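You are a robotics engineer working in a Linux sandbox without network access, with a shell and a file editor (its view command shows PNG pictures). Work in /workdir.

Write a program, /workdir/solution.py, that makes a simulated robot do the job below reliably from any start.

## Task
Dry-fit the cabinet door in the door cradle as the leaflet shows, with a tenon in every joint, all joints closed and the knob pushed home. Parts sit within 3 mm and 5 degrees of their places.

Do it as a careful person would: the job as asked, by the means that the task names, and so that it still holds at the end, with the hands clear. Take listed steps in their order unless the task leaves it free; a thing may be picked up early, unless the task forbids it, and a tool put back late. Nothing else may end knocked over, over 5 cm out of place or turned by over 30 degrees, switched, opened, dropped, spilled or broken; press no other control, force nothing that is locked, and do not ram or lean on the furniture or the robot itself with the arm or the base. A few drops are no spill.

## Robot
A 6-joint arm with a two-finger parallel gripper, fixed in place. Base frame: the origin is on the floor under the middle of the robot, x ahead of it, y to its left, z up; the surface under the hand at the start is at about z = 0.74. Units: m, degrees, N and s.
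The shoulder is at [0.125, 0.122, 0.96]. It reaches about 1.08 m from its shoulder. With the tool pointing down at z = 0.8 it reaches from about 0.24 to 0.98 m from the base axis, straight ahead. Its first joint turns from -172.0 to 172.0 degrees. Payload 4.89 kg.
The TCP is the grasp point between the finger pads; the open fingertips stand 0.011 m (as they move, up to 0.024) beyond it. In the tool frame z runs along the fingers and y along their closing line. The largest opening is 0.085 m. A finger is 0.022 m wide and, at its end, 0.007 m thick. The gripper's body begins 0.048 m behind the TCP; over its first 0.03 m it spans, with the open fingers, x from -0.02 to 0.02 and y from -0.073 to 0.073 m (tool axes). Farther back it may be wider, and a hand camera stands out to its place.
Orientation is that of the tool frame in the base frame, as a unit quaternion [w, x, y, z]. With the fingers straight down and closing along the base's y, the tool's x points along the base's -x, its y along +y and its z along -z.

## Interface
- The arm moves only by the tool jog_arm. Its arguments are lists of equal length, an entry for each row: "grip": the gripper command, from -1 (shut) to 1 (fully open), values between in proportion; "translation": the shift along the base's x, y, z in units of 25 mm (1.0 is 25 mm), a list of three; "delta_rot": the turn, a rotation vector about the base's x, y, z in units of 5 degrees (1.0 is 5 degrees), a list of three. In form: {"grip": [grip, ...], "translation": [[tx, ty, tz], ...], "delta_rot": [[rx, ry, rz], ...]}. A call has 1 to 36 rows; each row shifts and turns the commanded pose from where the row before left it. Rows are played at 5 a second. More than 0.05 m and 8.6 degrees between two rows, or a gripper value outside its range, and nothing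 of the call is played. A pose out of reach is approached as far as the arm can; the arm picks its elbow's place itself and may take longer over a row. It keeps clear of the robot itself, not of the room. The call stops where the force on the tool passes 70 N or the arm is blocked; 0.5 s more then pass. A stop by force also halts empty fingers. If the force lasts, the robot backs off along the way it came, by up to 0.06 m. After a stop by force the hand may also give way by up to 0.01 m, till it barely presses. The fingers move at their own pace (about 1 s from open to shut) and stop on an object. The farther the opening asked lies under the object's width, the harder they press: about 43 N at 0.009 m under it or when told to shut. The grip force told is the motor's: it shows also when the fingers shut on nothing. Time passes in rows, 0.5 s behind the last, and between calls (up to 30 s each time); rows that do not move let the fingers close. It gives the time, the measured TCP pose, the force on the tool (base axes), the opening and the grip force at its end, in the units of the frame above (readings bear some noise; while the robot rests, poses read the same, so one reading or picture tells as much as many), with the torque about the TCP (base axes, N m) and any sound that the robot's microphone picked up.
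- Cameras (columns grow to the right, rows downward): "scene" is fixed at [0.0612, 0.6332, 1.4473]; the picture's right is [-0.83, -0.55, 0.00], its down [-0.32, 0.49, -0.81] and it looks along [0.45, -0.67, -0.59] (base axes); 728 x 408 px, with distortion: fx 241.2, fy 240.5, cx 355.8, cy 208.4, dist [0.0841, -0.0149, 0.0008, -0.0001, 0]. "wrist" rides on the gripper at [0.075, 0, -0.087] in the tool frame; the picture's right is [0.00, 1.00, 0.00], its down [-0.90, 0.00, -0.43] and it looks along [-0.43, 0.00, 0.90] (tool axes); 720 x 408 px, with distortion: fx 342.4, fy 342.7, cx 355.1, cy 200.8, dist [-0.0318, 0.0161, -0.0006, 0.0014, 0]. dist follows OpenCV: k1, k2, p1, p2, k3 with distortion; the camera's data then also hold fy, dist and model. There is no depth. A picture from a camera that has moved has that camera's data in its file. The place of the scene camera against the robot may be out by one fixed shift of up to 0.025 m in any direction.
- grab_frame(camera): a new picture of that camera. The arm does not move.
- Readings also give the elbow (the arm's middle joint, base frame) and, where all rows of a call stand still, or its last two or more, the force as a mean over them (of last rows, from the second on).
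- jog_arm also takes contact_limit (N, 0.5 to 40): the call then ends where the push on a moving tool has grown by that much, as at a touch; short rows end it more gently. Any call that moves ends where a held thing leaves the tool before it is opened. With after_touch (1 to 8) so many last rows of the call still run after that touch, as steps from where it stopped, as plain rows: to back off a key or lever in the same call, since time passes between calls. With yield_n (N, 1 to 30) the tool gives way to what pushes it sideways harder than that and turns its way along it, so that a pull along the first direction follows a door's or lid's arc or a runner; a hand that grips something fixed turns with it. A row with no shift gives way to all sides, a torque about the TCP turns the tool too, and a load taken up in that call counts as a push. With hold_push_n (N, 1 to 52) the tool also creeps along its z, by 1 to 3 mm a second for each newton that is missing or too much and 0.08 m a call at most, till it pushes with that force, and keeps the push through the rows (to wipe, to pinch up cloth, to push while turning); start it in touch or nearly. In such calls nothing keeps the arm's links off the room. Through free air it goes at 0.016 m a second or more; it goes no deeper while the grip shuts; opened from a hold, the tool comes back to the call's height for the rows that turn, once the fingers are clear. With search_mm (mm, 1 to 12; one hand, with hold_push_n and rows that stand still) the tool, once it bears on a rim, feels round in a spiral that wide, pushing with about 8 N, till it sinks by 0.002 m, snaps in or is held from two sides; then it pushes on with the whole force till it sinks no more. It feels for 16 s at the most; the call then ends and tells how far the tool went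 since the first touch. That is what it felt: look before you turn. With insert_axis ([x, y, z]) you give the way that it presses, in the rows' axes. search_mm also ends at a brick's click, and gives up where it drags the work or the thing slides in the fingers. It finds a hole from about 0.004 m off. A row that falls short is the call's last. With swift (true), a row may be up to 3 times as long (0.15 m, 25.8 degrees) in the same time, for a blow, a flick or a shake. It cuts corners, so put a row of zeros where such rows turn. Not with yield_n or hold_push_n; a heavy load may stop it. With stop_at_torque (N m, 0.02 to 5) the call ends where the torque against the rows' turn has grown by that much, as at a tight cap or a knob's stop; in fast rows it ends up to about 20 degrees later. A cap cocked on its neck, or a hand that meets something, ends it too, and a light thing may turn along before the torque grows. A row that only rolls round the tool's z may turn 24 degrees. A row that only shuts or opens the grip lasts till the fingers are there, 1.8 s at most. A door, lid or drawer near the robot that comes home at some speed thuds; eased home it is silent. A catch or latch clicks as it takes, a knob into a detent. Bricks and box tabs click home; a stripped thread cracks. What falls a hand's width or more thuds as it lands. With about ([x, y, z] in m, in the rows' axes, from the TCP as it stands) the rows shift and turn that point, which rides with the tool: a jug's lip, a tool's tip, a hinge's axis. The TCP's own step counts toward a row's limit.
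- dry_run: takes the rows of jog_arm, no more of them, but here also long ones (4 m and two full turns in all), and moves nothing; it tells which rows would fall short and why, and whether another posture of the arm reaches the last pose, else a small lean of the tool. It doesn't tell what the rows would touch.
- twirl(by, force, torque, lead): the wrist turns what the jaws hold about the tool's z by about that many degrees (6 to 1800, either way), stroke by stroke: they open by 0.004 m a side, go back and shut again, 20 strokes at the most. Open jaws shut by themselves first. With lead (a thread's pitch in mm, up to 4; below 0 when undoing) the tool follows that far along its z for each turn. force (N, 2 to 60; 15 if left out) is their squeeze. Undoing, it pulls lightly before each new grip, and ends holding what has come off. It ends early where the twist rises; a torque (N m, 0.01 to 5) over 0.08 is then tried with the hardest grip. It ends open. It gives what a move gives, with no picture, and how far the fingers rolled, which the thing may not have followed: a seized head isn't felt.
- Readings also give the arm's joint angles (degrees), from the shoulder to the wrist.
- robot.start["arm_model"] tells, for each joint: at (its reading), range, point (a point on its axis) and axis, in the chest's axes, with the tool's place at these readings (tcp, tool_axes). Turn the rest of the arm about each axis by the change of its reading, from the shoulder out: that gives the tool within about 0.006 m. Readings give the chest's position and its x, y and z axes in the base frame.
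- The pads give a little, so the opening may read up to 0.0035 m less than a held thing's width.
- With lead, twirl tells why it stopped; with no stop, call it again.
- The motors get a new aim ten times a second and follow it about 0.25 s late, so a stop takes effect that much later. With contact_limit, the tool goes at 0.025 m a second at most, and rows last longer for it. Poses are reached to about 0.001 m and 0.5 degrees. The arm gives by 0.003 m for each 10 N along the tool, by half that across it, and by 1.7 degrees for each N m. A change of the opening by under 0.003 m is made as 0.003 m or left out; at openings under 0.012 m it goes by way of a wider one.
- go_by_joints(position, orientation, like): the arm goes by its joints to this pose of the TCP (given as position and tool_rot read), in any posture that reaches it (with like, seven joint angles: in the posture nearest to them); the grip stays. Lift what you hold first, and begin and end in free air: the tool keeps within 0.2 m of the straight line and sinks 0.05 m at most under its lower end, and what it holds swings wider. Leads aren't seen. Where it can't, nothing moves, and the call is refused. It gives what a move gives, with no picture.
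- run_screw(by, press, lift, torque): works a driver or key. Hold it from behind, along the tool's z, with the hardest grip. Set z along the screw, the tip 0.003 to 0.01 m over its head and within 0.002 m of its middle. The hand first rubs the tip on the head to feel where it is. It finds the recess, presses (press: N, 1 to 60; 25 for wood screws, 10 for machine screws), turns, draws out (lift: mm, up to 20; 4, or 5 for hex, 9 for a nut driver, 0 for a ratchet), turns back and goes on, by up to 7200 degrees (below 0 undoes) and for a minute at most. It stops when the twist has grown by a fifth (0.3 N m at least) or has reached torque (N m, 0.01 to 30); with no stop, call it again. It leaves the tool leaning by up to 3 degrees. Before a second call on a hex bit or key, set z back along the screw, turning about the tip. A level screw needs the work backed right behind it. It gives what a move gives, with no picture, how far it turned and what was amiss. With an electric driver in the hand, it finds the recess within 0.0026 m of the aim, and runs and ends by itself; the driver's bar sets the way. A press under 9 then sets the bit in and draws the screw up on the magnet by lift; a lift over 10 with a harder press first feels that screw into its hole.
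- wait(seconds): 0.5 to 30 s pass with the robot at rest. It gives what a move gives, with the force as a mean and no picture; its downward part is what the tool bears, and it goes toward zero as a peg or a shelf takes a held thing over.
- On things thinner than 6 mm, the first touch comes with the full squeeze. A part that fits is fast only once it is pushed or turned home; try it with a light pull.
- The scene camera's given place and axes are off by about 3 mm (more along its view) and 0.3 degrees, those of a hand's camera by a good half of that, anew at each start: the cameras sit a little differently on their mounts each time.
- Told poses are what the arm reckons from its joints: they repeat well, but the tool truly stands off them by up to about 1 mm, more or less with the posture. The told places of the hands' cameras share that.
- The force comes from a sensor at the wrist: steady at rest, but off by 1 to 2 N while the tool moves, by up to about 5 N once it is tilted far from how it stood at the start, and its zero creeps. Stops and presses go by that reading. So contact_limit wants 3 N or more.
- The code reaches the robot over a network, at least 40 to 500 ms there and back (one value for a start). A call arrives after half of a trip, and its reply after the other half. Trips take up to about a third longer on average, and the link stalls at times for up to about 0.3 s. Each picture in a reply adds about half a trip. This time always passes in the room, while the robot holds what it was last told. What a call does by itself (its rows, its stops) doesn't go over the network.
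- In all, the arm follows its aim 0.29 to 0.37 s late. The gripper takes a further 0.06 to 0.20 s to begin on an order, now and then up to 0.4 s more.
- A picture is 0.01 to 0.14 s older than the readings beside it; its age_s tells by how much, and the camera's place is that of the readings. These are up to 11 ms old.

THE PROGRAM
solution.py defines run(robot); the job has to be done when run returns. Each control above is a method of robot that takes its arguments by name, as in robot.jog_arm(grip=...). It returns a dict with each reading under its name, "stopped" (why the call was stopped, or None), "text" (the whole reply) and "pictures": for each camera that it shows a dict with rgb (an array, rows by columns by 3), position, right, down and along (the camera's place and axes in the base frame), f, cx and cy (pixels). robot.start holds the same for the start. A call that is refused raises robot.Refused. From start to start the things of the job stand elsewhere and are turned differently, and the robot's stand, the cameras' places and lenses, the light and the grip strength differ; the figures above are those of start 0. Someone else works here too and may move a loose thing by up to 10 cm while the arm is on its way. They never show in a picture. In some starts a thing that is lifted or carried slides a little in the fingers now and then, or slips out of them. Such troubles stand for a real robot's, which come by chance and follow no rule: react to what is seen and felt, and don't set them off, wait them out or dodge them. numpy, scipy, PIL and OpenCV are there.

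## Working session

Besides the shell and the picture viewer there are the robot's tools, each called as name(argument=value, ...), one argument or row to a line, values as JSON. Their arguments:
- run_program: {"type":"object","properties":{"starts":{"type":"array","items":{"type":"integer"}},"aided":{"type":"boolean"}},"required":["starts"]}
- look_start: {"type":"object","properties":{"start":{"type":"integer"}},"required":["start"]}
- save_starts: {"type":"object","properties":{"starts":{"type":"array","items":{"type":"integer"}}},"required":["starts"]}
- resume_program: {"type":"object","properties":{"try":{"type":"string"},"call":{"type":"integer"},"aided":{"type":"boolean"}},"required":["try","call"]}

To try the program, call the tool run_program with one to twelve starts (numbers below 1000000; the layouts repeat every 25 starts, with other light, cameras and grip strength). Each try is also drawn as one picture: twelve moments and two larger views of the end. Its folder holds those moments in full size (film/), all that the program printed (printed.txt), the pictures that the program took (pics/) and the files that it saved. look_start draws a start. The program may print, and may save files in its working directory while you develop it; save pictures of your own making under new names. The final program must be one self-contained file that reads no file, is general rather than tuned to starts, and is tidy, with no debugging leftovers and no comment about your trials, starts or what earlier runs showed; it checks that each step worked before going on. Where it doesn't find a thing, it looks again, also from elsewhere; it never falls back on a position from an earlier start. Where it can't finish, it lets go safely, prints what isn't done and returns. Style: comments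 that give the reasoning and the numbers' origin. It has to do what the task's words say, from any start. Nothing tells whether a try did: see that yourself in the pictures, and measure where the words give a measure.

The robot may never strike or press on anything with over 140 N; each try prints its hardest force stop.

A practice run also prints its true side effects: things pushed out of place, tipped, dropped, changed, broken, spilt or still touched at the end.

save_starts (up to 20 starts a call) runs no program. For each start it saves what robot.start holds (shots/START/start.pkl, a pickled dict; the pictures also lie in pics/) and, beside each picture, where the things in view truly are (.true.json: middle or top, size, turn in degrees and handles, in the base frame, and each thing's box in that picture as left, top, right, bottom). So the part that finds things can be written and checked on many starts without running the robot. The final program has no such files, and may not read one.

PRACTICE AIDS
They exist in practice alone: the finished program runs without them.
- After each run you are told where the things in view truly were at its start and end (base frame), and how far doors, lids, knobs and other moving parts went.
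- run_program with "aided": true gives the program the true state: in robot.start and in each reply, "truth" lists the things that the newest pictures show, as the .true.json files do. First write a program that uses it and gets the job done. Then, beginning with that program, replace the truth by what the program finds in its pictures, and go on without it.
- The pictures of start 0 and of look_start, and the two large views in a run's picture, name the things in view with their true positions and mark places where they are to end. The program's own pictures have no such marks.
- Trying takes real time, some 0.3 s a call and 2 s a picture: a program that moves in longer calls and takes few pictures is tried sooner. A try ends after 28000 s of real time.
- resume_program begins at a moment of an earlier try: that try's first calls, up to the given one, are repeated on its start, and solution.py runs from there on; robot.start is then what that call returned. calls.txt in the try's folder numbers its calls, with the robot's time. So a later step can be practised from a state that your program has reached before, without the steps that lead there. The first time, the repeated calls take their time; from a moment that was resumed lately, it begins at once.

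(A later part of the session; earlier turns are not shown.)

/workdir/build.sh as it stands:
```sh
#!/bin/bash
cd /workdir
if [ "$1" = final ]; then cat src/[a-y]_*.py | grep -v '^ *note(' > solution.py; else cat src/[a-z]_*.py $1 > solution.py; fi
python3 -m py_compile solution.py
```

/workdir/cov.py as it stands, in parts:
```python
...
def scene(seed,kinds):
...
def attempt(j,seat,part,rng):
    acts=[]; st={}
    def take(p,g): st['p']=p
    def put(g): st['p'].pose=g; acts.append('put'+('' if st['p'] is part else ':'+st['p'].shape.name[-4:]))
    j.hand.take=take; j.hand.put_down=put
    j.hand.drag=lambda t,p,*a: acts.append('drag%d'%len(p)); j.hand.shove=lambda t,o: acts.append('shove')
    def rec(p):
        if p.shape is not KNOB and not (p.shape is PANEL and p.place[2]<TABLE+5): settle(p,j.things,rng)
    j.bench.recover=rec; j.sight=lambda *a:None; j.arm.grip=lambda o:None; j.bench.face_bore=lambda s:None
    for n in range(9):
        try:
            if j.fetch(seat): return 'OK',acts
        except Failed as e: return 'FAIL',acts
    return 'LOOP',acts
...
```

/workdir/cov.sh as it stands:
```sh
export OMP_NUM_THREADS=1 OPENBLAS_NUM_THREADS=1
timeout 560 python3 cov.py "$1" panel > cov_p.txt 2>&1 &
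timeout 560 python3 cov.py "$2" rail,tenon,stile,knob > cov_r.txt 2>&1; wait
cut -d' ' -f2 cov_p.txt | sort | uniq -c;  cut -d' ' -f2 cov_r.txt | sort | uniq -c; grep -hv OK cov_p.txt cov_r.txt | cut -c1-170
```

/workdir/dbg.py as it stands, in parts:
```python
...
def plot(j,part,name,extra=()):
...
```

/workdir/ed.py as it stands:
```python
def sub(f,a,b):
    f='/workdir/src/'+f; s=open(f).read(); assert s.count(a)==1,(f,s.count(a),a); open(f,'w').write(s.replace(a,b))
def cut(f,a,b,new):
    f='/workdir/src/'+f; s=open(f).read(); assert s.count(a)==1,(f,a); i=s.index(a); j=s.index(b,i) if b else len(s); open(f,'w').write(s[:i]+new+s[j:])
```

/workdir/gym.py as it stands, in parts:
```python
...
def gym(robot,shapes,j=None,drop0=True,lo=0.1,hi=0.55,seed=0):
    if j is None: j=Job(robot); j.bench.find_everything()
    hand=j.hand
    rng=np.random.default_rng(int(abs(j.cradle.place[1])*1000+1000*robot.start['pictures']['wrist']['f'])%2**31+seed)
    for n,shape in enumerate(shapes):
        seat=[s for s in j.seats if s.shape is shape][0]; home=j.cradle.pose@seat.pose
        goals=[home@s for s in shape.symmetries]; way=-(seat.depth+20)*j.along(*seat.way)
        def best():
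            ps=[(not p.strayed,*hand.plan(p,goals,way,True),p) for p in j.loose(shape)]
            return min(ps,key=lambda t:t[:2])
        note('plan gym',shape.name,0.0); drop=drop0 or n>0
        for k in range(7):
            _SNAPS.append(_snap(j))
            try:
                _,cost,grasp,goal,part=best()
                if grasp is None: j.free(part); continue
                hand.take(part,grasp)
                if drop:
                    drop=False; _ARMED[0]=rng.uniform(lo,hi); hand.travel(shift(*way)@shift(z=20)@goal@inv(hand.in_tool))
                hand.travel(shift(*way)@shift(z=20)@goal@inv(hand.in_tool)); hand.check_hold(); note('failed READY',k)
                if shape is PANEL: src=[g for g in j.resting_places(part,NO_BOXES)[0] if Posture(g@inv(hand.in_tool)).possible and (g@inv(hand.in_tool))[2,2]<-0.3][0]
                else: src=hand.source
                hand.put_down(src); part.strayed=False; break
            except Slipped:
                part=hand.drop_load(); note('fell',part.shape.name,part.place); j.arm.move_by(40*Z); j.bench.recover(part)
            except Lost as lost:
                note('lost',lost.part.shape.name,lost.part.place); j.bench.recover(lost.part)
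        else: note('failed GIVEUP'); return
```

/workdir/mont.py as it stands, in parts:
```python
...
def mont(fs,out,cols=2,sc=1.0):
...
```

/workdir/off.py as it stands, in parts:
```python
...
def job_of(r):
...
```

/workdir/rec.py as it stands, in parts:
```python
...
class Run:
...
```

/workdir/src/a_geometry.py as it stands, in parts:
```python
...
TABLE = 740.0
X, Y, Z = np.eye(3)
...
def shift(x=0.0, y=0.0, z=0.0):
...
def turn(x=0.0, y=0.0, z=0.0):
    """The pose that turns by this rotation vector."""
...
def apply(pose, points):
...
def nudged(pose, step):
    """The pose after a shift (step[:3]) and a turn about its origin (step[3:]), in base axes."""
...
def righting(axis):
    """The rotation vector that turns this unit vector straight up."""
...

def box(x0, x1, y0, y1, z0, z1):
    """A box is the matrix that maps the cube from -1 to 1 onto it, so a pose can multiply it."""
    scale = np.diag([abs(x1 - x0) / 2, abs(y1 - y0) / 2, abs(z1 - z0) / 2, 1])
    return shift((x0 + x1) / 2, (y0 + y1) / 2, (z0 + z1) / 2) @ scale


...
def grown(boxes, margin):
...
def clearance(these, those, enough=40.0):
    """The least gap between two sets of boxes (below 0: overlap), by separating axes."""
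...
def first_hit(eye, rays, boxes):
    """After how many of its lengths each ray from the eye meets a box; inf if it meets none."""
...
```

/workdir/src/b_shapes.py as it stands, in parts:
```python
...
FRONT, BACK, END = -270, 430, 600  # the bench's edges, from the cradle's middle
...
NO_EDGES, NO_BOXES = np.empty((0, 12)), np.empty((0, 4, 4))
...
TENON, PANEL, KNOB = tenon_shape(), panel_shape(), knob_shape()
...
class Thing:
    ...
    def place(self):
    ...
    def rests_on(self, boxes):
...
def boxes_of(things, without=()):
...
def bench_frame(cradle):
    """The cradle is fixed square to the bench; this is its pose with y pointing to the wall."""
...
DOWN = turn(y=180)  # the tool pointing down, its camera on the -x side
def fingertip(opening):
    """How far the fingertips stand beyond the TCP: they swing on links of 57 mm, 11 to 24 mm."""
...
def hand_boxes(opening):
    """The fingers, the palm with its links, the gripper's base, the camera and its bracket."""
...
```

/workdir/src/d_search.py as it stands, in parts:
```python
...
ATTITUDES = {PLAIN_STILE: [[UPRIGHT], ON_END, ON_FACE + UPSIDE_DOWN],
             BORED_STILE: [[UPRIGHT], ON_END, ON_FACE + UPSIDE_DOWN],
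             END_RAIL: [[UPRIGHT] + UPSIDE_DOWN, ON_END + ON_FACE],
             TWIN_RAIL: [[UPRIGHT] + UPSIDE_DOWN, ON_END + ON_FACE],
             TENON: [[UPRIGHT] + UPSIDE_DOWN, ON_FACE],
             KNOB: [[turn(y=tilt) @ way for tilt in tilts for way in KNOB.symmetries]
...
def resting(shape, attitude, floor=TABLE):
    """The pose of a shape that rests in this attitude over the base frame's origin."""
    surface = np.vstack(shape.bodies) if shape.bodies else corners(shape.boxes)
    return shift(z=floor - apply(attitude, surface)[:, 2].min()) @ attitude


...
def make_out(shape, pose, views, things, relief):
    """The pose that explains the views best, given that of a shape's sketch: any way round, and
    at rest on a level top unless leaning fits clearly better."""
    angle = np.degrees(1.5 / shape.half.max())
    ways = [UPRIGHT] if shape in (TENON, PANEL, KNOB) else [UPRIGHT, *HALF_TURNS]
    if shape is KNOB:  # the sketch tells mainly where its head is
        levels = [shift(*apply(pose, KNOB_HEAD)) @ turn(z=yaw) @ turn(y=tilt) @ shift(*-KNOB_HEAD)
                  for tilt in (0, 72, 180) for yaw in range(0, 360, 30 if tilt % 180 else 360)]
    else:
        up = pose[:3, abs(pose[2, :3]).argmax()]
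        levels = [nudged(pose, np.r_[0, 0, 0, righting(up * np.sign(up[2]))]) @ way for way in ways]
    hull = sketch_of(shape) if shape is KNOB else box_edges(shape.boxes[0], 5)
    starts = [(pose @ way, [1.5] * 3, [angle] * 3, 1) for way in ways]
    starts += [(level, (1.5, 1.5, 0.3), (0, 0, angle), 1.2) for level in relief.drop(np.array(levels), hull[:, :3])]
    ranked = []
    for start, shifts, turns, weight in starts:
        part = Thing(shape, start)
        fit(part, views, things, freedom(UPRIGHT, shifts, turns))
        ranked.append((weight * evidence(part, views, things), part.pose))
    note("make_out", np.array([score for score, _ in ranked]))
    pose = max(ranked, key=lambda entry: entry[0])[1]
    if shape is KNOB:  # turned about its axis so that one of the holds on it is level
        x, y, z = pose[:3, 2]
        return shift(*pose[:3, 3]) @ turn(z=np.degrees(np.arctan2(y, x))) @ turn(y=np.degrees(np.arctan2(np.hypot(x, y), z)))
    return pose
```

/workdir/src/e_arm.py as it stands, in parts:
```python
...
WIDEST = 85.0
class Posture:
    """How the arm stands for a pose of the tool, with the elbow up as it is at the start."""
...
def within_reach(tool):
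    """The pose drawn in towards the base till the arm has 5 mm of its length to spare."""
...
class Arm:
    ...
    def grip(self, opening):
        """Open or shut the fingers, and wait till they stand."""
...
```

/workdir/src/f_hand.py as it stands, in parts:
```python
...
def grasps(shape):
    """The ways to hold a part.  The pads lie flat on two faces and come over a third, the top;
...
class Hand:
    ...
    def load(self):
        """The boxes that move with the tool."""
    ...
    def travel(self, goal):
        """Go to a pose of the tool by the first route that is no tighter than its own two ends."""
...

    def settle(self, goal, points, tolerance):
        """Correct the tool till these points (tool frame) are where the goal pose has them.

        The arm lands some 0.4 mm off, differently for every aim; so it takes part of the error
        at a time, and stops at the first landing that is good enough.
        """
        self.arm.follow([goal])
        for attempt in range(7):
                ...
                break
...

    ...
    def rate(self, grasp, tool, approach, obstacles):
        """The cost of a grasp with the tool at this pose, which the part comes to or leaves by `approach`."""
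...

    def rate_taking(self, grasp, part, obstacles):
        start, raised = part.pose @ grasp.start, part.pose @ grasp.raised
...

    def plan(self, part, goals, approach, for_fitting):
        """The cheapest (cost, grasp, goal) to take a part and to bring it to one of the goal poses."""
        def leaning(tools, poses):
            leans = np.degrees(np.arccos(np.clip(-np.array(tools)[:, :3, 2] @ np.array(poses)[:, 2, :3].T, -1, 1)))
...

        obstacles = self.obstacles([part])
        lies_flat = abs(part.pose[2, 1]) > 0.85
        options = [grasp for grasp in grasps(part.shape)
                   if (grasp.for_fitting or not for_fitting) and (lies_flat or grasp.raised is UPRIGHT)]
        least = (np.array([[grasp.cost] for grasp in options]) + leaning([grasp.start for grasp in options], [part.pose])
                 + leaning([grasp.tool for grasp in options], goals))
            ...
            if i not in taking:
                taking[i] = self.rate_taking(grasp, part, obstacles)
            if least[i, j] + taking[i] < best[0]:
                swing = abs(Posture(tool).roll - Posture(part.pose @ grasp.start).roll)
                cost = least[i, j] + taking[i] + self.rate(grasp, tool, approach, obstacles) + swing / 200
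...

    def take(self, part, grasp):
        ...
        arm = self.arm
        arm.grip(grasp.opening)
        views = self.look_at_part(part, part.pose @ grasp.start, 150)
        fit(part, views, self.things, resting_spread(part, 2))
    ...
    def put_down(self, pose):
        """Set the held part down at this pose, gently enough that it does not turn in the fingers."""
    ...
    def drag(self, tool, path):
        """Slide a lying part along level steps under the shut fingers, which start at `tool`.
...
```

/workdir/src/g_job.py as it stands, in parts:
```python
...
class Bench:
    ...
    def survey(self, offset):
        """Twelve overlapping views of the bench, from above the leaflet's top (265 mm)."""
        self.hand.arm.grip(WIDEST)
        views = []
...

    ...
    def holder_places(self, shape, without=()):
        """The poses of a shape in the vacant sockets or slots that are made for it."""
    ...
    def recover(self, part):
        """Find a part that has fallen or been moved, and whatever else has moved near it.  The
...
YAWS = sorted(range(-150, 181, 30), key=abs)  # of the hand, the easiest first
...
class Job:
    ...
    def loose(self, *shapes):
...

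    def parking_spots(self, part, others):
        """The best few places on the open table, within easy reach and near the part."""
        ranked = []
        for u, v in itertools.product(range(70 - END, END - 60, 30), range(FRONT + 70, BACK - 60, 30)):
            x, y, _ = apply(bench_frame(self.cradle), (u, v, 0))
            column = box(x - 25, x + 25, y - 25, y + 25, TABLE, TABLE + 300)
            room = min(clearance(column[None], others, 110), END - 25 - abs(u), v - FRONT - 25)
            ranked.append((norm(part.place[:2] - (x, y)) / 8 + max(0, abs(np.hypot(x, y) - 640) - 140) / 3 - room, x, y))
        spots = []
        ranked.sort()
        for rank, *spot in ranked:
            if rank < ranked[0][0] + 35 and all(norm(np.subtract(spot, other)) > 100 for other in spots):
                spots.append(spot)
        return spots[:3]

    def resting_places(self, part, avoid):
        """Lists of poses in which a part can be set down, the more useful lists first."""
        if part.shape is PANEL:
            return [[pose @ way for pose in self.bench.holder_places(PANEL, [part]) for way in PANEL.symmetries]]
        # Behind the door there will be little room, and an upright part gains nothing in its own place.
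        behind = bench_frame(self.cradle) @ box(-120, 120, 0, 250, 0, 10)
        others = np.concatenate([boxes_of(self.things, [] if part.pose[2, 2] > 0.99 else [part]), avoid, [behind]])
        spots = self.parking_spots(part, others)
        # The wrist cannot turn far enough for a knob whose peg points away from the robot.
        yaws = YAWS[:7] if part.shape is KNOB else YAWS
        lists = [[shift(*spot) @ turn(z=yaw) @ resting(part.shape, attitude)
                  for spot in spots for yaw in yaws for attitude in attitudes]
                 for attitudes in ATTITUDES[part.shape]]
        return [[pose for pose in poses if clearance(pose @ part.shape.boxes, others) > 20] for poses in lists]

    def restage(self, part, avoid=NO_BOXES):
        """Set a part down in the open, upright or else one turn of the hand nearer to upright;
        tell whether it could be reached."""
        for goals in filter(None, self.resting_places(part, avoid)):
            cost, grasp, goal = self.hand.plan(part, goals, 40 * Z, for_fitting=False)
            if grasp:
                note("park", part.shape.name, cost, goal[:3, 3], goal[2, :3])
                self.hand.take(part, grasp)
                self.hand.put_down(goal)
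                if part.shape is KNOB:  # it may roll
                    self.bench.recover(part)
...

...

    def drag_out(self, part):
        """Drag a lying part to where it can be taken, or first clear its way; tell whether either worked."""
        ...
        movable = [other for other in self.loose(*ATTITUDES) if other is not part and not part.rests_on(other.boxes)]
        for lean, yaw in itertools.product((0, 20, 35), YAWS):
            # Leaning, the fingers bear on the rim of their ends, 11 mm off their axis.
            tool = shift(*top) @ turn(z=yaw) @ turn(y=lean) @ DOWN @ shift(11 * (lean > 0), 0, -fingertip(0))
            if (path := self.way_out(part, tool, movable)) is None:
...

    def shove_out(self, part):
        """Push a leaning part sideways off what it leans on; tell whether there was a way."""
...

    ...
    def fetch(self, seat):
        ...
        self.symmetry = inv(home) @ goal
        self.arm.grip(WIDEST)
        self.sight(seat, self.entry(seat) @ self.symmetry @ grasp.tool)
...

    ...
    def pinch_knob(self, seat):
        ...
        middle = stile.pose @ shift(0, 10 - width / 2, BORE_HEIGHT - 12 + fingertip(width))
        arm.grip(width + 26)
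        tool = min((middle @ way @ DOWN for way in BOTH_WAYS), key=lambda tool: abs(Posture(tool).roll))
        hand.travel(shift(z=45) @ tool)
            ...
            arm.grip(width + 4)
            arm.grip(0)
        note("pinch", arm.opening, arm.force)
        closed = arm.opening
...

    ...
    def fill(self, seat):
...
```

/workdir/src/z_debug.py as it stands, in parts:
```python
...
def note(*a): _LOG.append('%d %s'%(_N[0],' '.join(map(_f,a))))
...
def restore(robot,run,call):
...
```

```bash
cd /workdir; cat > e1.py <<'E'
from ed import *
sub('a_geometry.py','''def box(x0, x1, y0, y1, z0, z1):''','''def levelled(pose):
    """The pose turned about its origin so that its steepest axis is plumb."""
    axis = pose[:3, abs(pose[2, :3]).argmax()]
    return nudged(pose, np.r_[0, 0, 0, righting(axis * np.sign(axis[2]))])


def box(x0, x1, y0, y1, z0, z1):''')
sub('d_search.py','''        up = pose[:3, abs(pose[2, :3]).argmax()]
        levels = [nudged(pose, np.r_[0, 0, 0, righting(up * np.sign(up[2]))]) @ way for way in ways]
''','''        levels = [levelled(pose) @ way for way in ways]
''')
sub('d_search.py','''    """The pose of a shape that rests in this attitude over the base frame's origin."""''','''    """The pose `attitude`, moved up or down so that the shape rests on a level floor."""''')
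cut('g_job.py','    def restage(self, part, avoid=NO_BOXES):','    def drag_out(self, part):','''    def moves(self, part, avoid):
        """Yields (grasp, goal, nearer) for ways to set a part down in the open, the most useful
        first; `nearer` are the poses that it should be brought to from there."""
        nearer = []
        for poses in filter(None, self.resting_places(part, avoid)):
            goals = poses
            while goals and (plan := self.hand.plan(part, goals, 40 * Z, for_fitting=False))[1]:
                _, grasp, goal = plan
                yield grasp, goal, nearer
                goals = [other for other in goals if abs(other - goal)[:, 2:].max() > 0.1]
            nearer = nearer + poses

    def restage(self, part, avoid=NO_BOXES):
        """Set a part down in the open, upright or else so that it can be turned on from there;
        tell whether it could be reached."""
        hand, moves = self.hand, []
        for grasp, goal, nearer in itertools.islice(self.moves(part, avoid), 12):
            moves.append((grasp, goal))
            if not nearer or hand.plan(part, nearer, 40 * Z, for_fitting=False, start=goal)[1]:
                moves.reverse()
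                break
        if not moves:
            return False
        grasp, goal = moves[0]
        note("park", part.shape.name, 0.0, goal[:3, 3], goal[2, :3])
        hand.take(part, grasp)
        hand.put_down(goal)
        if part.shape is KNOB:  # it may roll
            self.bench.recover(part)
        return True

    def way_out(self, part, tool, movable):
        """The shifts, one after the other, by which a lying part is dragged to where it can be taken,
        or None.  A panel goes down to the bench first and then to the front edge, where it is to
        overhang.  The way leads through `movable` parts only if it must."""
        hand, others, bench = self.hand, boxes_of(self.things, [part]), bench_frame(self.cradle)
        walls = boxes_of(self.things, [part, *movable])
        walls = walls[[not part.rests_on(wall[None]) for wall in walls]]
        obstacles, soft = hand.obstacles([part, *movable]), boxes_of(movable)
        to_edge = part.shape is PANEL and part.place[2] < TABLE + 5
        # It may sink to the bench on the way.
        sunk = resting(part.shape, part.pose if part.shape is KNOB else levelled(part.pose))
        column = np.concatenate([part.boxes, sunk @ part.shape.boxes])
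        both = np.concatenate([column, tool @ hand_boxes(0)])
        plumb = [grasp for grasp in grasps(part.shape) if (sunk @ grasp.start)[2, 2] < -0.995]
        plumb = sorted(plumb, key=lambda grasp: grasp.cost)[:6]

        def is_free(move, inside):
            room = clearance(move @ column, others, 60)
            if part.shape is PANEL:
                return room > 45 and (inside < 5 if to_edge else inside > 40) and 450 < norm((move @ sunk)[:2, 3]) < 880
            return room > 15 and inside > 40 and any(
                hand.rate_taking(grasp, part.shape, move @ sunk, others) < 1 for grasp in plumb)

        start, least = apply(inv(bench), part.place), min(clearance(column, walls) - 1, 5)
        queue, done = [(0, [(0, 0)])], set()
        while queue:
            cost, path = heapq.heappop(queue)
            x, y = path[-1]
            if (x, y) in done or abs(start[0] + x) > END - 85:
                continue
            done.add((x, y))
            move = shift(*bench[:3, :2] @ (x, y))
            gap = min(clearance(move @ column, walls) - least, hand.gap([move @ tool], hand_boxes(0), obstacles) - 2)
            if gap < 0:
                continue
            inside = start[1] + y - FRONT - 18  # with its middle 18 mm inside the edge a panel cannot fall
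            if cost > 0 and is_free(move, inside):
                return np.array([*path, (x, y - inside * to_edge)]) @ bench[:3, :2].T
            crowding = clearance(move @ both, soft)
            toll = 1 + max(0, 20 - min(gap, crowding)) / 5 + 20 * (crowding < 2)
            for dx, dy in itertools.product((-10, 0, 10), repeat=2):
                if inside + dy > -5:
                    heapq.heappush(queue, (cost + toll * np.hypot(dx, dy), path + [(x + dx, y + dy)]))
        return None

''')
sub('g_job.py','''itertools.product((0, 20, 35), YAWS):''','''itertools.product((0, 20, -20, 35, -35), YAWS):''')
sub('g_job.py','''shift(11 * (lean > 0), 0, -fingertip(0))''','''shift(11 * np.sign(lean), 0, -fingertip(0))''')
cut('f_hand.py','    def rate_taking(self, grasp, part, obstacles):','        def leaning(tools, poses):','''    def rate_taking(self, grasp, shape, pose, obstacles):
        start, raised = pose @ grasp.start, pose @ grasp.raised
        if clearance(grasp.start @ hand_boxes(grasp.opening), shape.boxes) < 2.5:
            return np.inf
        return self.rate(grasp, start, (raised @ grasp.tool - start)[:3, 3] + 20 * Z, obstacles)

    def plan(self, part, goals, approach, for_fitting, start=None):
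        """The cheapest (cost, grasp, goal) to take a part, where it is or at the pose `start`, and
        to bring it to one of the goal poses."""
''')
sub('f_hand.py','''        obstacles = self.obstacles([part])
        lies_flat = abs(part.pose[2, 1]) > 0.85
''','''        start, obstacles = part.pose if start is None else start, self.obstacles([part])
        lies_flat = abs(start[2, 1]) > 0.85
''')
sub('f_hand.py','''leaning([grasp.start for grasp in options], [part.pose])''','''leaning([grasp.start for grasp in options], [start])''')
sub('f_hand.py','''self.rate_taking(grasp, part, obstacles)
            if least''','''self.rate_taking(grasp, part.shape, start, obstacles)
            if least''')
sub('f_hand.py','''Posture(part.pose @ grasp.start).roll)''','''Posture(start @ grasp.start).roll)''')
E
python3 e1.py; ./build.sh; grep -n "rate_taking" src/*; cat > k5.py <<'E'
from cov import *
for name in ('043_start50','043_start55'):
    j=job_of(Run(name)); seat=[s for s in j.seats if not s.part][0]; part=j.things[-1]; part.strayed=True; t=time.time()
    print(part.shape.name,attempt(j,seat,part,np.random.default_rng(0)),part.place,time.time()-t)
E
python3 k5.py; python3 cov.py "[4,5,39,56]" rail,tenon,stile,knob
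```

```text
src/f_hand.py:250:    def rate_taking(self, grasp, shape, pose, obstacles):
src/f_hand.py:275:                taking[i] = self.rate_taking(grasp, part.shape, start, obstacles)
src/g_job.py:438:                hand.rate_taking(grasp, part.shape, move @ sunk, others) < 1 for grasp in plumb)
panel ('FAIL', []) [739.82 -77.99 799.47] 1.6161482334136963
twin-grooved rail ('FAIL', []) [929.09 -34.05 757.34] 7.7600038051605225
4 OK 043_start55 first lower tenon [ 913. -257.  756.] [156.  53.] tilt 0 ['drag11', 'put'] 3s
5 OK 030_start35 last upper tenon [ 822. -437.  744.] [337.  62.] tilt 0 ['drag3', 'put', 'put'] 6s
39 OK 043_start50 first lower tenon [740. -92. 755.] [-7. 30.] tilt 0 ['drag7', 'put'] 4s
56 FAIL 031_start59 middle upper tenon [745.  41. 755.] [-40.  36.] tilt 0 [] 2s
```

```bash
cd /workdir; cat > k6.py <<'E'
from cov import *
from dbg import plot
def why(j,part):
    sky = part.place + 500 * Z
    top = sky - Z * first_hit(sky, -Z[None], part.boxes); print(part.shape.name,top)
    for lean in (0,20,-20,35,-35):
        o=[]
        for yaw in YAWS:
            tool = shift(*top) @ turn(z=yaw) @ turn(y=lean) @ DOWN @ shift(11 * np.sign(lean), 0, -fingertip(0))
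            o.append('%d:%.0f'%(yaw,j.hand.gap([tool], hand_boxes(0), j.hand.obstacles([part]))))
        print(lean,*o)
ims=[]
for name in ('043_start50','043_start55'):
    j=job_of(Run(name)); part=j.things[-1]; why(j,part); ims.append(plot(j,part,name)[::2,::2])
j,seat,part,rng,r=scene(56,['rail','tenon','stile','knob']); why(j,part); ims.append(plot(j,part,'56')[::2,::2])
mont(ims,'pics/m1.png',3,1)
E
python3 k6.py
```

```text
panel [739.82 -77.99 846.97]
0 0:-0 -30:-10 30:-5 -60:-18 60:-15 -90:-15 90:-15 -120:-15 120:-18 -150:-5 150:-10 180:-0
20 0:-1 -30:-6 30:-2 -60:-14 60:-9 -90:-19 90:-17 -120:-20 120:-20 -150:-15 150:-17 180:-11
-20 0:-11 -30:-17 30:-15 -60:-20 60:-20 -90:-17 90:-19 -120:-9 120:-14 -150:-2 150:-inf 180:-1
35 0:2 -30:1 30:0 -60:-8 60:-3 -90:-23 90:-17 -120:-26 120:-18 -150:-21 150:-23 180:-22
-35 0:-22 -30:-23 30:-21 -60:-18 60:-26 -90:-17 90:-23 -120:-3 120:-8 -150:0 150:-inf 180:2
twin-grooved rail [929.09 -34.05 768.01]
0 0:14 -30:-31 30:11 -60:-14 60:6 -90:16 90:16 -120:6 120:16 -150:11 150:16 180:-inf
20 0:-inf -30:-inf 30:-inf -60:5 60:8 -90:16 90:-2 -120:9 120:-17 -150:1 150:-10 180:-inf
-20 0:-4 -30:-24 30:1 -60:-17 60:9 -90:-2 90:16 -120:8 120:18 -150:-inf 150:-inf 180:-inf
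35 0:-inf -30:-inf 30:-inf -60:-inf 60:-inf -90:16 90:-5 -120:13 120:-33 -150:-1 150:-49 180:-inf
-35 0:-16 -30:-49 30:-1 -60:-33 60:2 -90:-5 90:16 -120:-inf 120:-inf -150:-inf 150:-inf 180:-inf
tenon [745.42  40.62 759.02]
0 0:-15 -30:-24 30:-24 -60:-32 60:-32 -90:-30 90:-30 -120:-32 120:-28 -150:-24 150:-24 180:-inf
20 0:-19 -30:-25 30:-24 -60:-29 60:-22 -90:-33 90:-30 -120:-52 120:-47 -150:-50 150:-61 180:-inf
-20 0:-52 -30:-61 30:-50 -60:-47 60:-52 -90:-30 90:-33 -120:-22 120:-29 -150:-2 150:-9 180:-inf
35 0:-6 -30:-7 30:-7 -60:-17 60:-11 -90:-37 90:-30 -120:-52 120:-56 -150:-50 150:-48 180:-inf
-35 0:-37 -30:-48 30:-50 -60:-56 60:-52 -90:-30 90:-37 -120:-11 120:-17 -150:6 150:6 180:-inf
```

View /workdir/pics/m1.png

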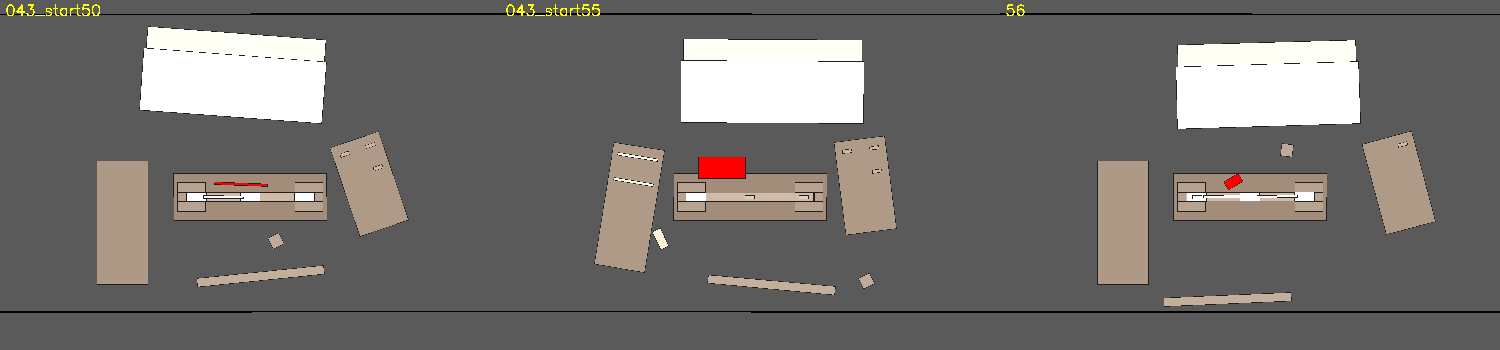

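```bash
cd /workdir; cat > e1.py <<'E'
from ed import *
cut('g_job.py','    def restage(self, part, avoid=NO_BOXES):','    def shove_out(self, part):','''    def restage(self, part, avoid=NO_BOXES):
        """Set a part down in the open, upright or else, if possible, so that it can be turned on
        from there; tell whether it could be reached."""
        hand, chosen = self.hand, None
        for grasp, goal, nearer in itertools.islice(self.moves(part, avoid), 12):
            leads_on = not nearer or hand.plan(part, nearer, 40 * Z, for_fitting=False, start=goal)[1]
            if leads_on or not chosen:
                chosen = grasp, goal
            if leads_on:
                break
        if chosen:
            grasp, goal = chosen
            note("park", part.shape.name, 0.0, goal[:3, 3], goal[2, :3])
            hand.take(part, grasp)
            hand.put_down(goal)
            if part.shape is KNOB:  # it may roll
                self.bench.recover(part)
        return bool(chosen)

    def way_out(self, part, tool, movable, gain):
        """The shifts, one after the other, by which a lying part is dragged into the open or at least
        gains that much room; or None.  A panel that lies on the bench goes to its front edge, where
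        it is to overhang.  The way leads through `movable` parts only if it must."""
        hand, others, bench = self.hand, boxes_of(self.things, [part]), bench_frame(self.cradle)
        walls = boxes_of(self.things, [part, *movable])
        walls = walls[[not part.rests_on(wall[None]) for wall in walls]]
        obstacles, soft = hand.obstacles([part, *movable]), boxes_of(movable)
        # It may sink to the bench on the way.
        column = np.concatenate([shift(z=z) @ part.boxes for z in (0, TABLE + part.shape.half.min() - part.place[2])])
        both = np.concatenate([column, tool @ hand_boxes(0)])
        start, first_room = apply(inv(bench), part.place), clearance(column, walls, 60)
        to_edge = part.shape is PANEL and part.place[2] < TABLE + 5
        queue, done = [(0, [(0, 0)])], set()
        while queue:
            cost, path = heapq.heappop(queue)
            x, y = path[-1]
            if (x, y) in done or abs(start[0] + x) > END - 85:
                continue
            done.add((x, y))
            move = shift(*bench[:3, :2] @ (x, y))
            room = clearance(move @ column, walls, 60)
            gap = min(room - min(first_room - 1, 5), hand.gap([move @ tool], hand_boxes(0), obstacles) - 2)
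            if gap < 0:
                continue
            # With its middle 18 mm inside the edge the panel is safe from falling.
            inside, out = start[1] + y - FRONT - 18, norm((move @ part.pose)[:2, 3])
            if (inside < 5 if to_edge else inside > 40) and 450 < out < 880 and clearance(move @ column, others, 60) > 45:
                return np.array([*path, (x, y - inside * to_edge)]) @ bench[:3, :2].T
            if room > first_room + gain and inside > 40:
                return np.array(path) @ bench[:3, :2].T
            crowding = clearance(move @ both, soft)
            toll = 1 + max(0, 20 - min(gap, crowding)) / 5 + 20 * (crowding < 2)
            for dx, dy in itertools.product((-10, 0, 10), repeat=2):
                if inside + dy > -5:
                    heapq.heappush(queue, (cost + toll * np.hypot(dx, dy), path + [(x + dx, y + dy)]))
        return None

    def drag_out(self, part):
        """Drag a lying part to where it can be taken, or some of the way, or first clear that way;
        tell whether any of this worked."""
        sky = part.place + 500 * Z
        top = sky - Z * first_hit(sky, -Z[None], part.boxes)
        movable = [other for other in self.loose(*ATTITUDES) if other is not part and not part.rests_on(other.boxes)]
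        # Leaning, the fingers bear on the rim of their ends, 11 mm off their axis.
        stances = (0, 0), (20, 11), (-20, -11), (0, 6), (0, -6), (35, 11), (-35, -11)
        for gain, (lean, aside), yaw in itertools.product((np.inf, 25, 10), stances, YAWS):
            tool = shift(*top) @ turn(z=yaw) @ turn(y=lean) @ DOWN @ shift(aside, 0, -fingertip(0))
            if (path := self.way_out(part, tool, movable, gain)) is None:
                continue
            both = np.concatenate([part.boxes, tool @ hand_boxes(0)])
            swept = np.concatenate([shift(*offset) @ both for offset in path])
            in_way = [other for other in movable
                      if clearance(swept, other.boxes) < min(2, clearance(part.boxes, other.boxes) - 1)]
            if not in_way:
                note("drag", part.shape.name, gain, lean, aside, yaw, len(path), path[-1])
                self.hand.drag(tool, np.diff(path, axis=0))
                part.pose = shift(*path[-1]) @ part.pose
                self.bench.recover(part)
                return True
            if any(self.restage(other, grown(swept, 30)) for other in in_way):
                return True
        return False

''')
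sub('a_geometry.py','''def levelled(pose):
    """The pose turned about its origin so that its steepest axis is plumb."""
    axis = pose[:3, abs(pose[2, :3]).argmax()]
    return nudged(pose, np.r_[0, 0, 0, righting(axis * np.sign(axis[2]))])


''','')
sub('d_search.py','''        levels = [levelled(pose) @ way for way in ways]
''','''        up = pose[:3, abs(pose[2, :3]).argmax()]
        levels = [nudged(pose, np.r_[0, 0, 0, righting(up * np.sign(up[2]))]) @ way for way in ways]
''')
sub('d_search.py','''    """The pose `attitude`, moved up or down so that the shape rests on a level floor."""''','''    """The pose of a shape that rests in this attitude over the base frame's origin."""''')
E
python3 e1.py; ./build.sh; python3 k5.py; python3 cov.py "[4,5,39,56]" rail,tenon,stile,knob;  python3 cov.py "[10,28,29]" panel
```

```text
panel ('OK', ['drag9', 'drag80', 'put']) [769.6  200.94 810.  ] 3.086040735244751
twin-grooved rail ('OK', ['drag3', 'put']) [750.12 -50.33 795.  ] 4.810037136077881
4 OK 043_start55 first lower tenon [ 913. -257.  756.] [156.  53.] tilt 0 ['drag3', 'put', 'put'] 15s
5 LOOP 030_start35 last upper tenon [ 822. -437.  744.] [337.  62.] tilt 0 ['drag20', 'put', 'put', 'put', 'put', 'put', 'put', 'put', 'put'] 92s
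39 OK 043_start50 first lower tenon [740. -92. 755.] [-7. 30.] tilt 0 ['drag10', 'put'] 4s
56 OK 031_start59 middle upper tenon [745.  41. 755.] [-40.  36.] tilt 0 ['drag1', 'put'] 3s
10 OK 031_start53 first panel [947. 231. 762.] [-281.   87.] tilt 15 ['drag2', 'drag16', 'drag27', 'drag15'] 4s
28 FAIL 031_start58 first panel [897. 165. 760.] [-214.   87.] tilt 13 ['drag6', 'drag6'] 5s
29 FAIL 031_start53 first panel [939. 299. 767.] [-349.   79.] tilt 0 [] 1s
```

```bash
cd /workdir; cat > e1.py <<'E'
from ed import *
cut('g_job.py','    def parking_spots(self, part, others):','    def restage(self, part, avoid=NO_BOXES):','''    def parking_spots(self, part, others):
        """Four places on the open table, within easy reach and near the part, the best first."""
        ranked = []
        for u, v in itertools.product(range(70 - END, END - 60, 30), range(FRONT + 70, BACK - 60, 30)):
            x, y, _ = apply(bench_frame(self.cradle), (u, v, 0))
            column = box(x - 25, x + 25, y - 25, y + 25, TABLE, TABLE + 300)
            room = min(clearance(column[None], others, 110), END - 25 - abs(u), v - FRONT - 25)
            ranked.append((norm(part.place[:2] - (x, y)) / 8 + max(0, abs(np.hypot(x, y) - 630) - 120) / 2 - room, x, y))
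        spots = []
        for _, *spot in sorted(ranked):
            if len(spots) < 4 and all(norm(np.subtract(spot, other)) > 120 for other in spots):
                spots.append(spot)
        return spots

    def resting_places(self, part, avoid):
        """Poses in which a part can be set down: for each group of attitudes, a list for each spot."""
        if part.shape is PANEL:
            return [[[pose @ way for pose in self.bench.holder_places(PANEL, [part]) for way in PANEL.symmetries]]]
        # Behind the door there will be little room, and an upright part gains nothing in its own place.
        behind = bench_frame(self.cradle) @ box(-120, 120, 0, 250, 0, 10)
        others = np.concatenate([boxes_of(self.things, [] if part.pose[2, 2] > 0.99 else [part]), avoid, [behind]])
        spots = self.parking_spots(part, others)
        # The wrist cannot turn far enough for a knob whose peg points away from the robot.
        yaws = YAWS[:7] if part.shape is KNOB else YAWS

        def poses_at(spot, attitudes):
            poses = (shift(*spot) @ turn(z=yaw) @ resting(part.shape, attitude) for yaw in yaws for attitude in attitudes)
            return [pose for pose in poses if clearance(pose @ part.shape.boxes, others) > 20]

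        return [[poses_at(spot, attitudes) for spot in spots] for attitudes in ATTITUDES[part.shape]]

    def moves(self, part, avoid):
        """Yields (grasp, goal, nearer) for ways to set a part down, the most useful first; `nearer`
        are the poses that are nearer to upright than that goal."""
        nearer = []
        for group in self.resting_places(part, avoid):
            for goals in group:
                while goals and (plan := self.hand.plan(part, goals, 40 * Z, for_fitting=False))[1]:
                    _, grasp, goal = plan
                    yield grasp, goal, nearer
                    goals = [other for other in goals if abs(other - goal)[:, 2:].max() > 0.1]
            nearer = sum(group, nearer)

''')
sub('g_job.py','self.moves(part, avoid), 12)','self.moves(part, avoid), 30)')
E
python3 e1.py; sed -i 's/j.resting_places(part,NO_BOXES)\[0\] if/j.resting_places(part,NO_BOXES)[0][0] if/' gym.py; ./build.sh; bash cov.sh "range(40,100)" "[5]+list(range(70,190))"
```

```text
      3 FAIL
     57 OK
      1 FAIL
    120 OK
62 FAIL 042_start29 last panel [787. -46. 800.] [-4. 27.] tilt 12 ['put:tile'] 3s
73 FAIL 031_start53 first panel [923. 296. 767.] [-346.   63.] tilt 0 [] 1s
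84 FAIL 030_start35 first panel [864.  35. 749.] [-136.  104.] tilt 6 ['drag1'] 11s
107 FAIL 031_start50 first upper tenon [ 737. -157.  759.] [57. 27.] tilt 22 ['put:knob'] 9s
```

```bash
cd /workdir; cat > res.sh <<'E'
# ./res.sh RUN call nseats
cat > x.py <<F
def experiment(robot):
    j=restore(robot,"$1",$2)
    try:
        for seat in [s for s in j.seats if not s.part][:$3]: j.fill(seat)
    except Failed as e: note('failed FAIL',e); print(e)
F
./build.sh x.py
E
chmod +x res.sh; python3 -c "
import pickle
for n in ('043_start50','043_start55'): print([s['call'] for s in pickle.load(open('runs/'+n+'/rec.pkl','rb'))['snaps']][-3:])"; ./res.sh 043_start55 659 1
```

```text
[666, 724, 794]
[532, 590, 659]
```

resume_program(
  try="043_start55",
  call=659,
  aided=true,
)

```text
start 55: the program ran to its end; ended at 1220 s after 176 calls; force stops 0; side effects: none; picture: runs/044_start55/film.png
truly, at the start (base frame, m): plain door stile middle [0.73, -0.156, 0.762], turned -84.0 degrees; bored door stile middle [0.653, -0.15, 0.762], turned -95.0 degrees; door end rail middle [0.655, 0.043, 0.795], turned 129.0 degrees; beech tenon middle [0.858, -0.342, 0.772], turned -83.0 degrees; beech tenon middle [0.921, -0.398, 0.772], turned -83.0 degrees; twin-grooved rail middle [0.947, 0.062, 0.795], turned -83.0 degrees; beech tenon middle [0.867, -0.405, 0.772], turned -83.0 degrees; beech tenon middle [0.968, -0.328, 0.772], turned -83.0 degrees; door end rail middle [0.761, 0.111, 0.795], turned 25.0 degrees; beech tenon middle [0.913, -0.335, 0.772], turned -83.0 degrees; beech tenon middle [0.976, -0.391, 0.772], turned -83.0 degrees; walnut door panel middle [0.895, 0.175, 0.81], turned -99.0 degrees; walnut door panel middle [0.954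, 0.165, 0.81], turned -99.0 degrees; walnut door knob middle [0.662, -0.374, 0.76], turned 123.0 degrees
truly, at the end (base frame, m): plain door stile middle [0.86, -0.099, 0.774], turned -90.0 degrees; bored door stile middle [0.653, -0.15, 0.762], turned -95.0 degrees; door end rail middle [0.859, 0.028, 0.852], turned -90.0 degrees; beech tenon middle [0.921, -0.398, 0.772], turned -83.0 degrees; twin-grooved rail middle [0.86, -0.099, 0.852], turned -90.0 degrees; beech tenon middle [0.968, -0.328, 0.772], turned -83.0 degrees; door end rail middle [0.761, 0.111, 0.795], turned 25.0 degrees; beech tenon middle [0.859, -0.226, 0.796], turned -90.0 degrees; beech tenon middle [0.976, -0.391, 0.772], turned -83.0 degrees; walnut door panel middle [0.895, 0.175, 0.81], turned -99.0 degrees; walnut door panel middle [0.954, 0.165, 0.81], turned -99.0 degrees; walnut door knob middle [0.662, -0.374, 0.76], turned 123.0 degrees; tenon block middle [0.887, -0.37, 0.752], turned -83.0 degrees; cabinet door leaflet middle [1.137, -0.14, 0.873], turned -92.0 degrees; rail stand middle [0.836, 0.184, 0.752], turned -99.0 degrees
cpu 32 MB 288 seats 6
```

```bash
cd /workdir; python3 logs.py 044 | cut -c1-900; ./res.sh 043_start50 794 1
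```

```text
55 |mr! <drag twin-grooved rail 25 0 0 0 4 [30.00 -10.01 0.08]@661> <found 936,-34,756 up -0.3 -1.0 0.0 s0.71 @706>|mr! <drag twin-grooved rail 25 0 0 0 4 [30.00 -10.01 0.08]@706> <found 956,-38,750 up -0.0 -1.0 0.0 s0.75 @750>|mr! <park c0 up 0 0 1> h|mr hd-0
```

resume_program(
  try="043_start50",
  call=794,
  aided=true,
)

```text
start 50: the program ran to its end; ended at 1361 s after 52 calls; force stops 0; side effects: pd rail1 is still touched; picture: runs/045_start50/film.png
truly, at the start (base frame, m): plain door stile middle [0.817, -0.089, 0.762], turned 100.0 degrees; bored door stile middle [0.524, -0.125, 0.762], turned 96.0 degrees; door end rail middle [0.55, 0.08, 0.795], turned 67.0 degrees; beech tenon middle [0.706, -0.358, 0.772], turned -71.0 degrees; beech tenon middle [0.779, -0.401, 0.772], turned -71.0 degrees; twin-grooved rail middle [0.551, 0.352, 0.795], turned -156.0 degrees; beech tenon middle [0.727, -0.419, 0.772], turned -71.0 degrees; beech tenon middle [0.811, -0.323, 0.772], turned -71.0 degrees; door end rail middle [0.893, 0.206, 0.795], turned -136.0 degrees; beech tenon middle [0.758, -0.34, 0.772], turned -71.0 degrees; beech tenon middle [0.831, -0.383, 0.772], turned -71.0 degrees; walnut door panel middle [0.71, 0.2, 0.81], turned -90.0 degrees; walnut door panel middle [0.77, 0.2, 0.81], turned -90.0 degrees; walnut door knob middle [0.607, -0.161, 0.76], turned 156.0 degrees; rail stand middle [0.65, 0.2, 0.752], turned -90.0 degrees
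truly, at the end (base frame, m): plain door stile middle [0.711, -0.1, 0.775], turned 90.0 degrees; bored door stile middle [0.524, -0.125, 0.762], turned 96.0 degrees; door end rail middle [0.716, 0.027, 0.853], turned -90.0 degrees; beech tenon middle [0.779, -0.401, 0.772], turned -71.0 degrees; twin-grooved rail middle [0.718, -0.1, 0.853], turned 93.0 degrees; beech tenon middle [0.811, -0.323, 0.772], turned -71.0 degrees; door end rail middle [0.714, -0.227, 0.852], turned 90.0 degrees; beech tenon middle [0.831, -0.383, 0.772], turned -71.0 degrees; walnut door panel middle [0.716, -0.037, 0.851], turned -90.0 degrees; walnut door panel middle [0.793, -0.079, 0.751], turned 178.0 degrees; walnut door knob middle [0.607, -0.161, 0.76], turned 156.0 degrees; cabinet door leaflet middle [1.001, -0.071, 0.873], turned -94.0 degrees; tenon block middle [0.74, -0.38, 0.752], turned -71.0 degrees; rail stand middle [0.65, 0.2, 0.752], turned -90.0 degrees
there is no clear way for the arm
cpu 14 MB 316 seats 8
```

```bash
cd /workdir; python3 logs.py 045 | cut -c1-900
```

```text
50 |lp! <drag panel inf 0 6 180 10 [80.00 0.06 0.00]@796> <found 793,-78,751 up 0.2 1.0 0.0 s0.62 @844>|lp! <drag panel inf 0 0 60 50 [-0.35 450.00 0.01]@844> <failed FAIL there is no clear way for the arm@846>
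```

```bash
cd /workdir; cat runs/045_start50/log.txt | cut -c1-200; tail -8 runs/045_start50/calls.txt; ls runs/045_start50/film | head -20; cat > k7.py <<'E'
from rec import *
r=Run('045_start50')
for v,t in zip(r.R['views'],r.R['truth']):
    print(v['call'],v['tool'][:3,3].round(),v['tool'][:3,2].round(2),[(np.array(o['centre'])*1000,o['tilt']) for o in t or [] if 'twin' in o['name']])
E
python3 k7.py
```

```text
796 plan last panel inf None
796 drag panel inf 0 6 180 10 [80.00 0.06 0.00]
820 holder [711.70 203.05 809.98] 0.22
820 holder [764.50 201.99 810.01] 0.19
820 hunt 1.50
820 guess [793.20 -78.36 749.93] [0.17 -0.99 -0.01]
844 hunt 1.88
844 make_out [284.94 83.15]
844 found panel [792.93 -77.91 751.03] [0.16 0.99 0.00] 0.62
844 plan last panel inf None
844 drag panel inf 0 0 60 50 [-0.35 450.00 0.01]
846 failed FAIL there is no clear way for the arm
839 1344.2 s grab_frame
840 1346.2 s jog_arm
841 1348.4 s jog_arm
842 1350.0 s jog_arm
843 1351.2 s jog_arm
844 1351.4 s grab_frame
845 1359.7 s jog_arm
846 1360.8 s jog_arm
00_0s.png
01_37s.png
02_96s.png
03_150s.png
04_214s.png
05_331s.png
06_456s.png
07_697s.png
08_814s.png
09_952s.png
10_1171s.png
11_1361s.png
808 [807.  82. 999.] [-0.06  0.01 -1.  ] [(array([ 710., -100.,  852.]), 0)]
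811 [792. -75. 998.] [-0.06  0.01 -1.  ] [(array([ 710., -100.,  852.]), 0)]
814 [ 778. -232.  999.] [-0.06  0.01 -1.  ] [(array([ 710., -100.,  852.]), 0)]
817 [914. -19. 993.] [-0.05  0.01 -1.  ] [(array([ 710., -100.,  852.]), 0)]
820 [ 676.  -47. 1012.] [-0.07  0.   -1.  ] [(array([ 710., -100.,  852.]), 0)]
824 [822.   6. 849.] [-0.1   0.01 -1.  ] [(array([ 710., -100.,  852.]), 0)]
829 [814. -80. 848.] [-0.1   0.01 -1.  ] [(array([ 710., -100.,  852.]), 0)]
834 [ 806. -166.  849.] [-0.1   0.01 -1.  ] [(array([ 710., -100.,  852.]), 0)]
839 [896. -61. 906.] [-0.1   0.01 -0.99] [(array([ 710., -100.,  852.]), 0)]
844 [720. -89. 884.] [-0.1   0.01 -0.99] [(array([ 710., -100.,  852.]), 0)]
```

View /workdir/runs/045_start50/film.png

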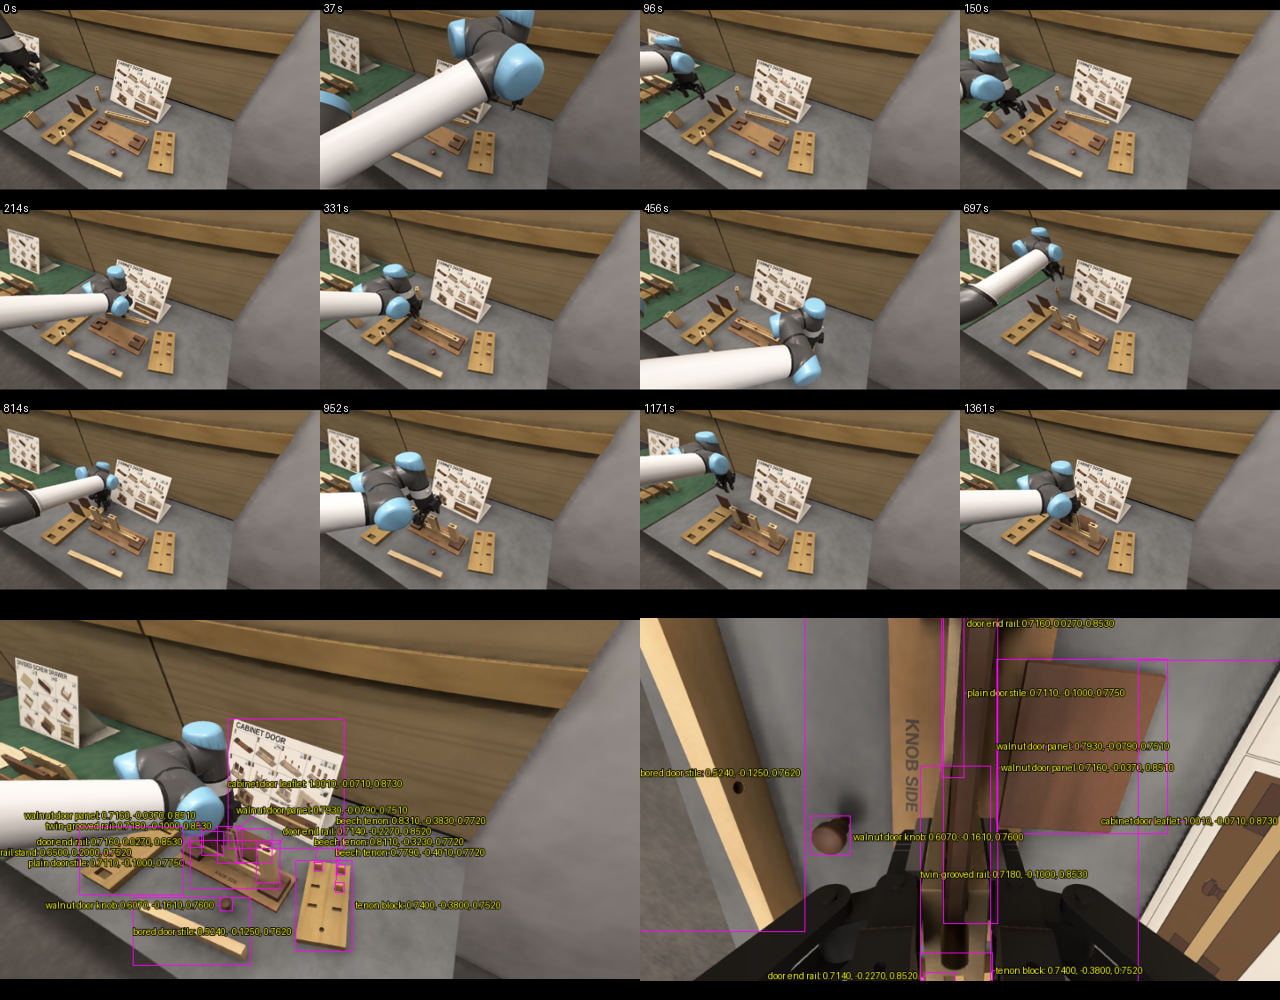

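```bash
cd /workdir; grep -n "\.grip(" src/[f-g]*; cat > e1.py <<'E'
from ed import *
sub('f_hand.py','''    def settle(self, goal, points, tolerance):''','''    def open_to(self, opening):
        """Set the empty fingers, after rising till nothing stands between or beside them."""
        tool, obstacles = self.arm.tool, self.obstacles()
        if abs(opening - self.arm.opening) > 2:
            swept = np.concatenate([hand_boxes(round(width)) for width in np.linspace(self.arm.opening, opening, 5)])
            if rise := next((z for z in range(0, 200, 10) if clearance(shift(z=z) @ tool @ swept, obstacles) > 4), 0):
                self.travel(within_reach(shift(z=rise) @ tool))
        self.arm.grip(opening)

    def settle(self, goal, points, tolerance):''')
sub('f_hand.py','''        arm.grip(grasp.opening)
        views = self.look_at_part''','''        self.open_to(grasp.opening)
        views = self.look_at_part''')
sub('f_hand.py','''        arm.grip(0)
        self.travel(shift(z=25) @ tool)''','''        self.open_to(0)
        self.travel(shift(z=25) @ tool)''')
sub('f_hand.py','''        arm.grip(0)
        self.travel(shift(z=60) @ tool)''','''        self.open_to(0)
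        self.travel(shift(z=60) @ tool)''')
sub('g_job.py','self.hand.arm.grip(WIDEST)','self.hand.open_to(WIDEST)')
sub('g_job.py','        hand.arm.grip(WIDEST)','        hand.open_to(WIDEST)')
sub('g_job.py','self.arm.grip(WIDEST)','hand.open_to(WIDEST)')
sub('g_job.py','''        arm.grip(width + 26)
        tool = min(''','''        hand.open_to(width + 26)
        tool = min(''')
E
python3 e1.py; sed -i 's/j.arm.grip=lambda o:None/j.hand.open_to=lambda o:None/' cov.py; ./res.sh 043_start50 794 1
```

```text
src/f_hand.py:286:        arm.grip(grasp.opening)
src/f_hand.py:312:            arm.grip(0)
src/f_hand.py:315:            arm.grip(grasp.opening)
src/f_hand.py:387:        arm.grip(0)
src/f_hand.py:396:        arm.grip(0)
src/f_hand.py:411:        self.arm.grip(self.grasp.opening)
src/g_job.py:38:        self.hand.arm.grip(WIDEST)
src/g_job.py:203:        hand.arm.grip(WIDEST)
src/g_job.py:539:        self.arm.grip(WIDEST)
src/g_job.py:673:        arm.grip(width + 26)
src/g_job.py:678:            arm.grip(width + 10)
src/g_job.py:679:            arm.grip(width + 4)
src/g_job.py:680:            arm.grip(0)
src/g_job.py:683:        arm.grip(width + 26)
```

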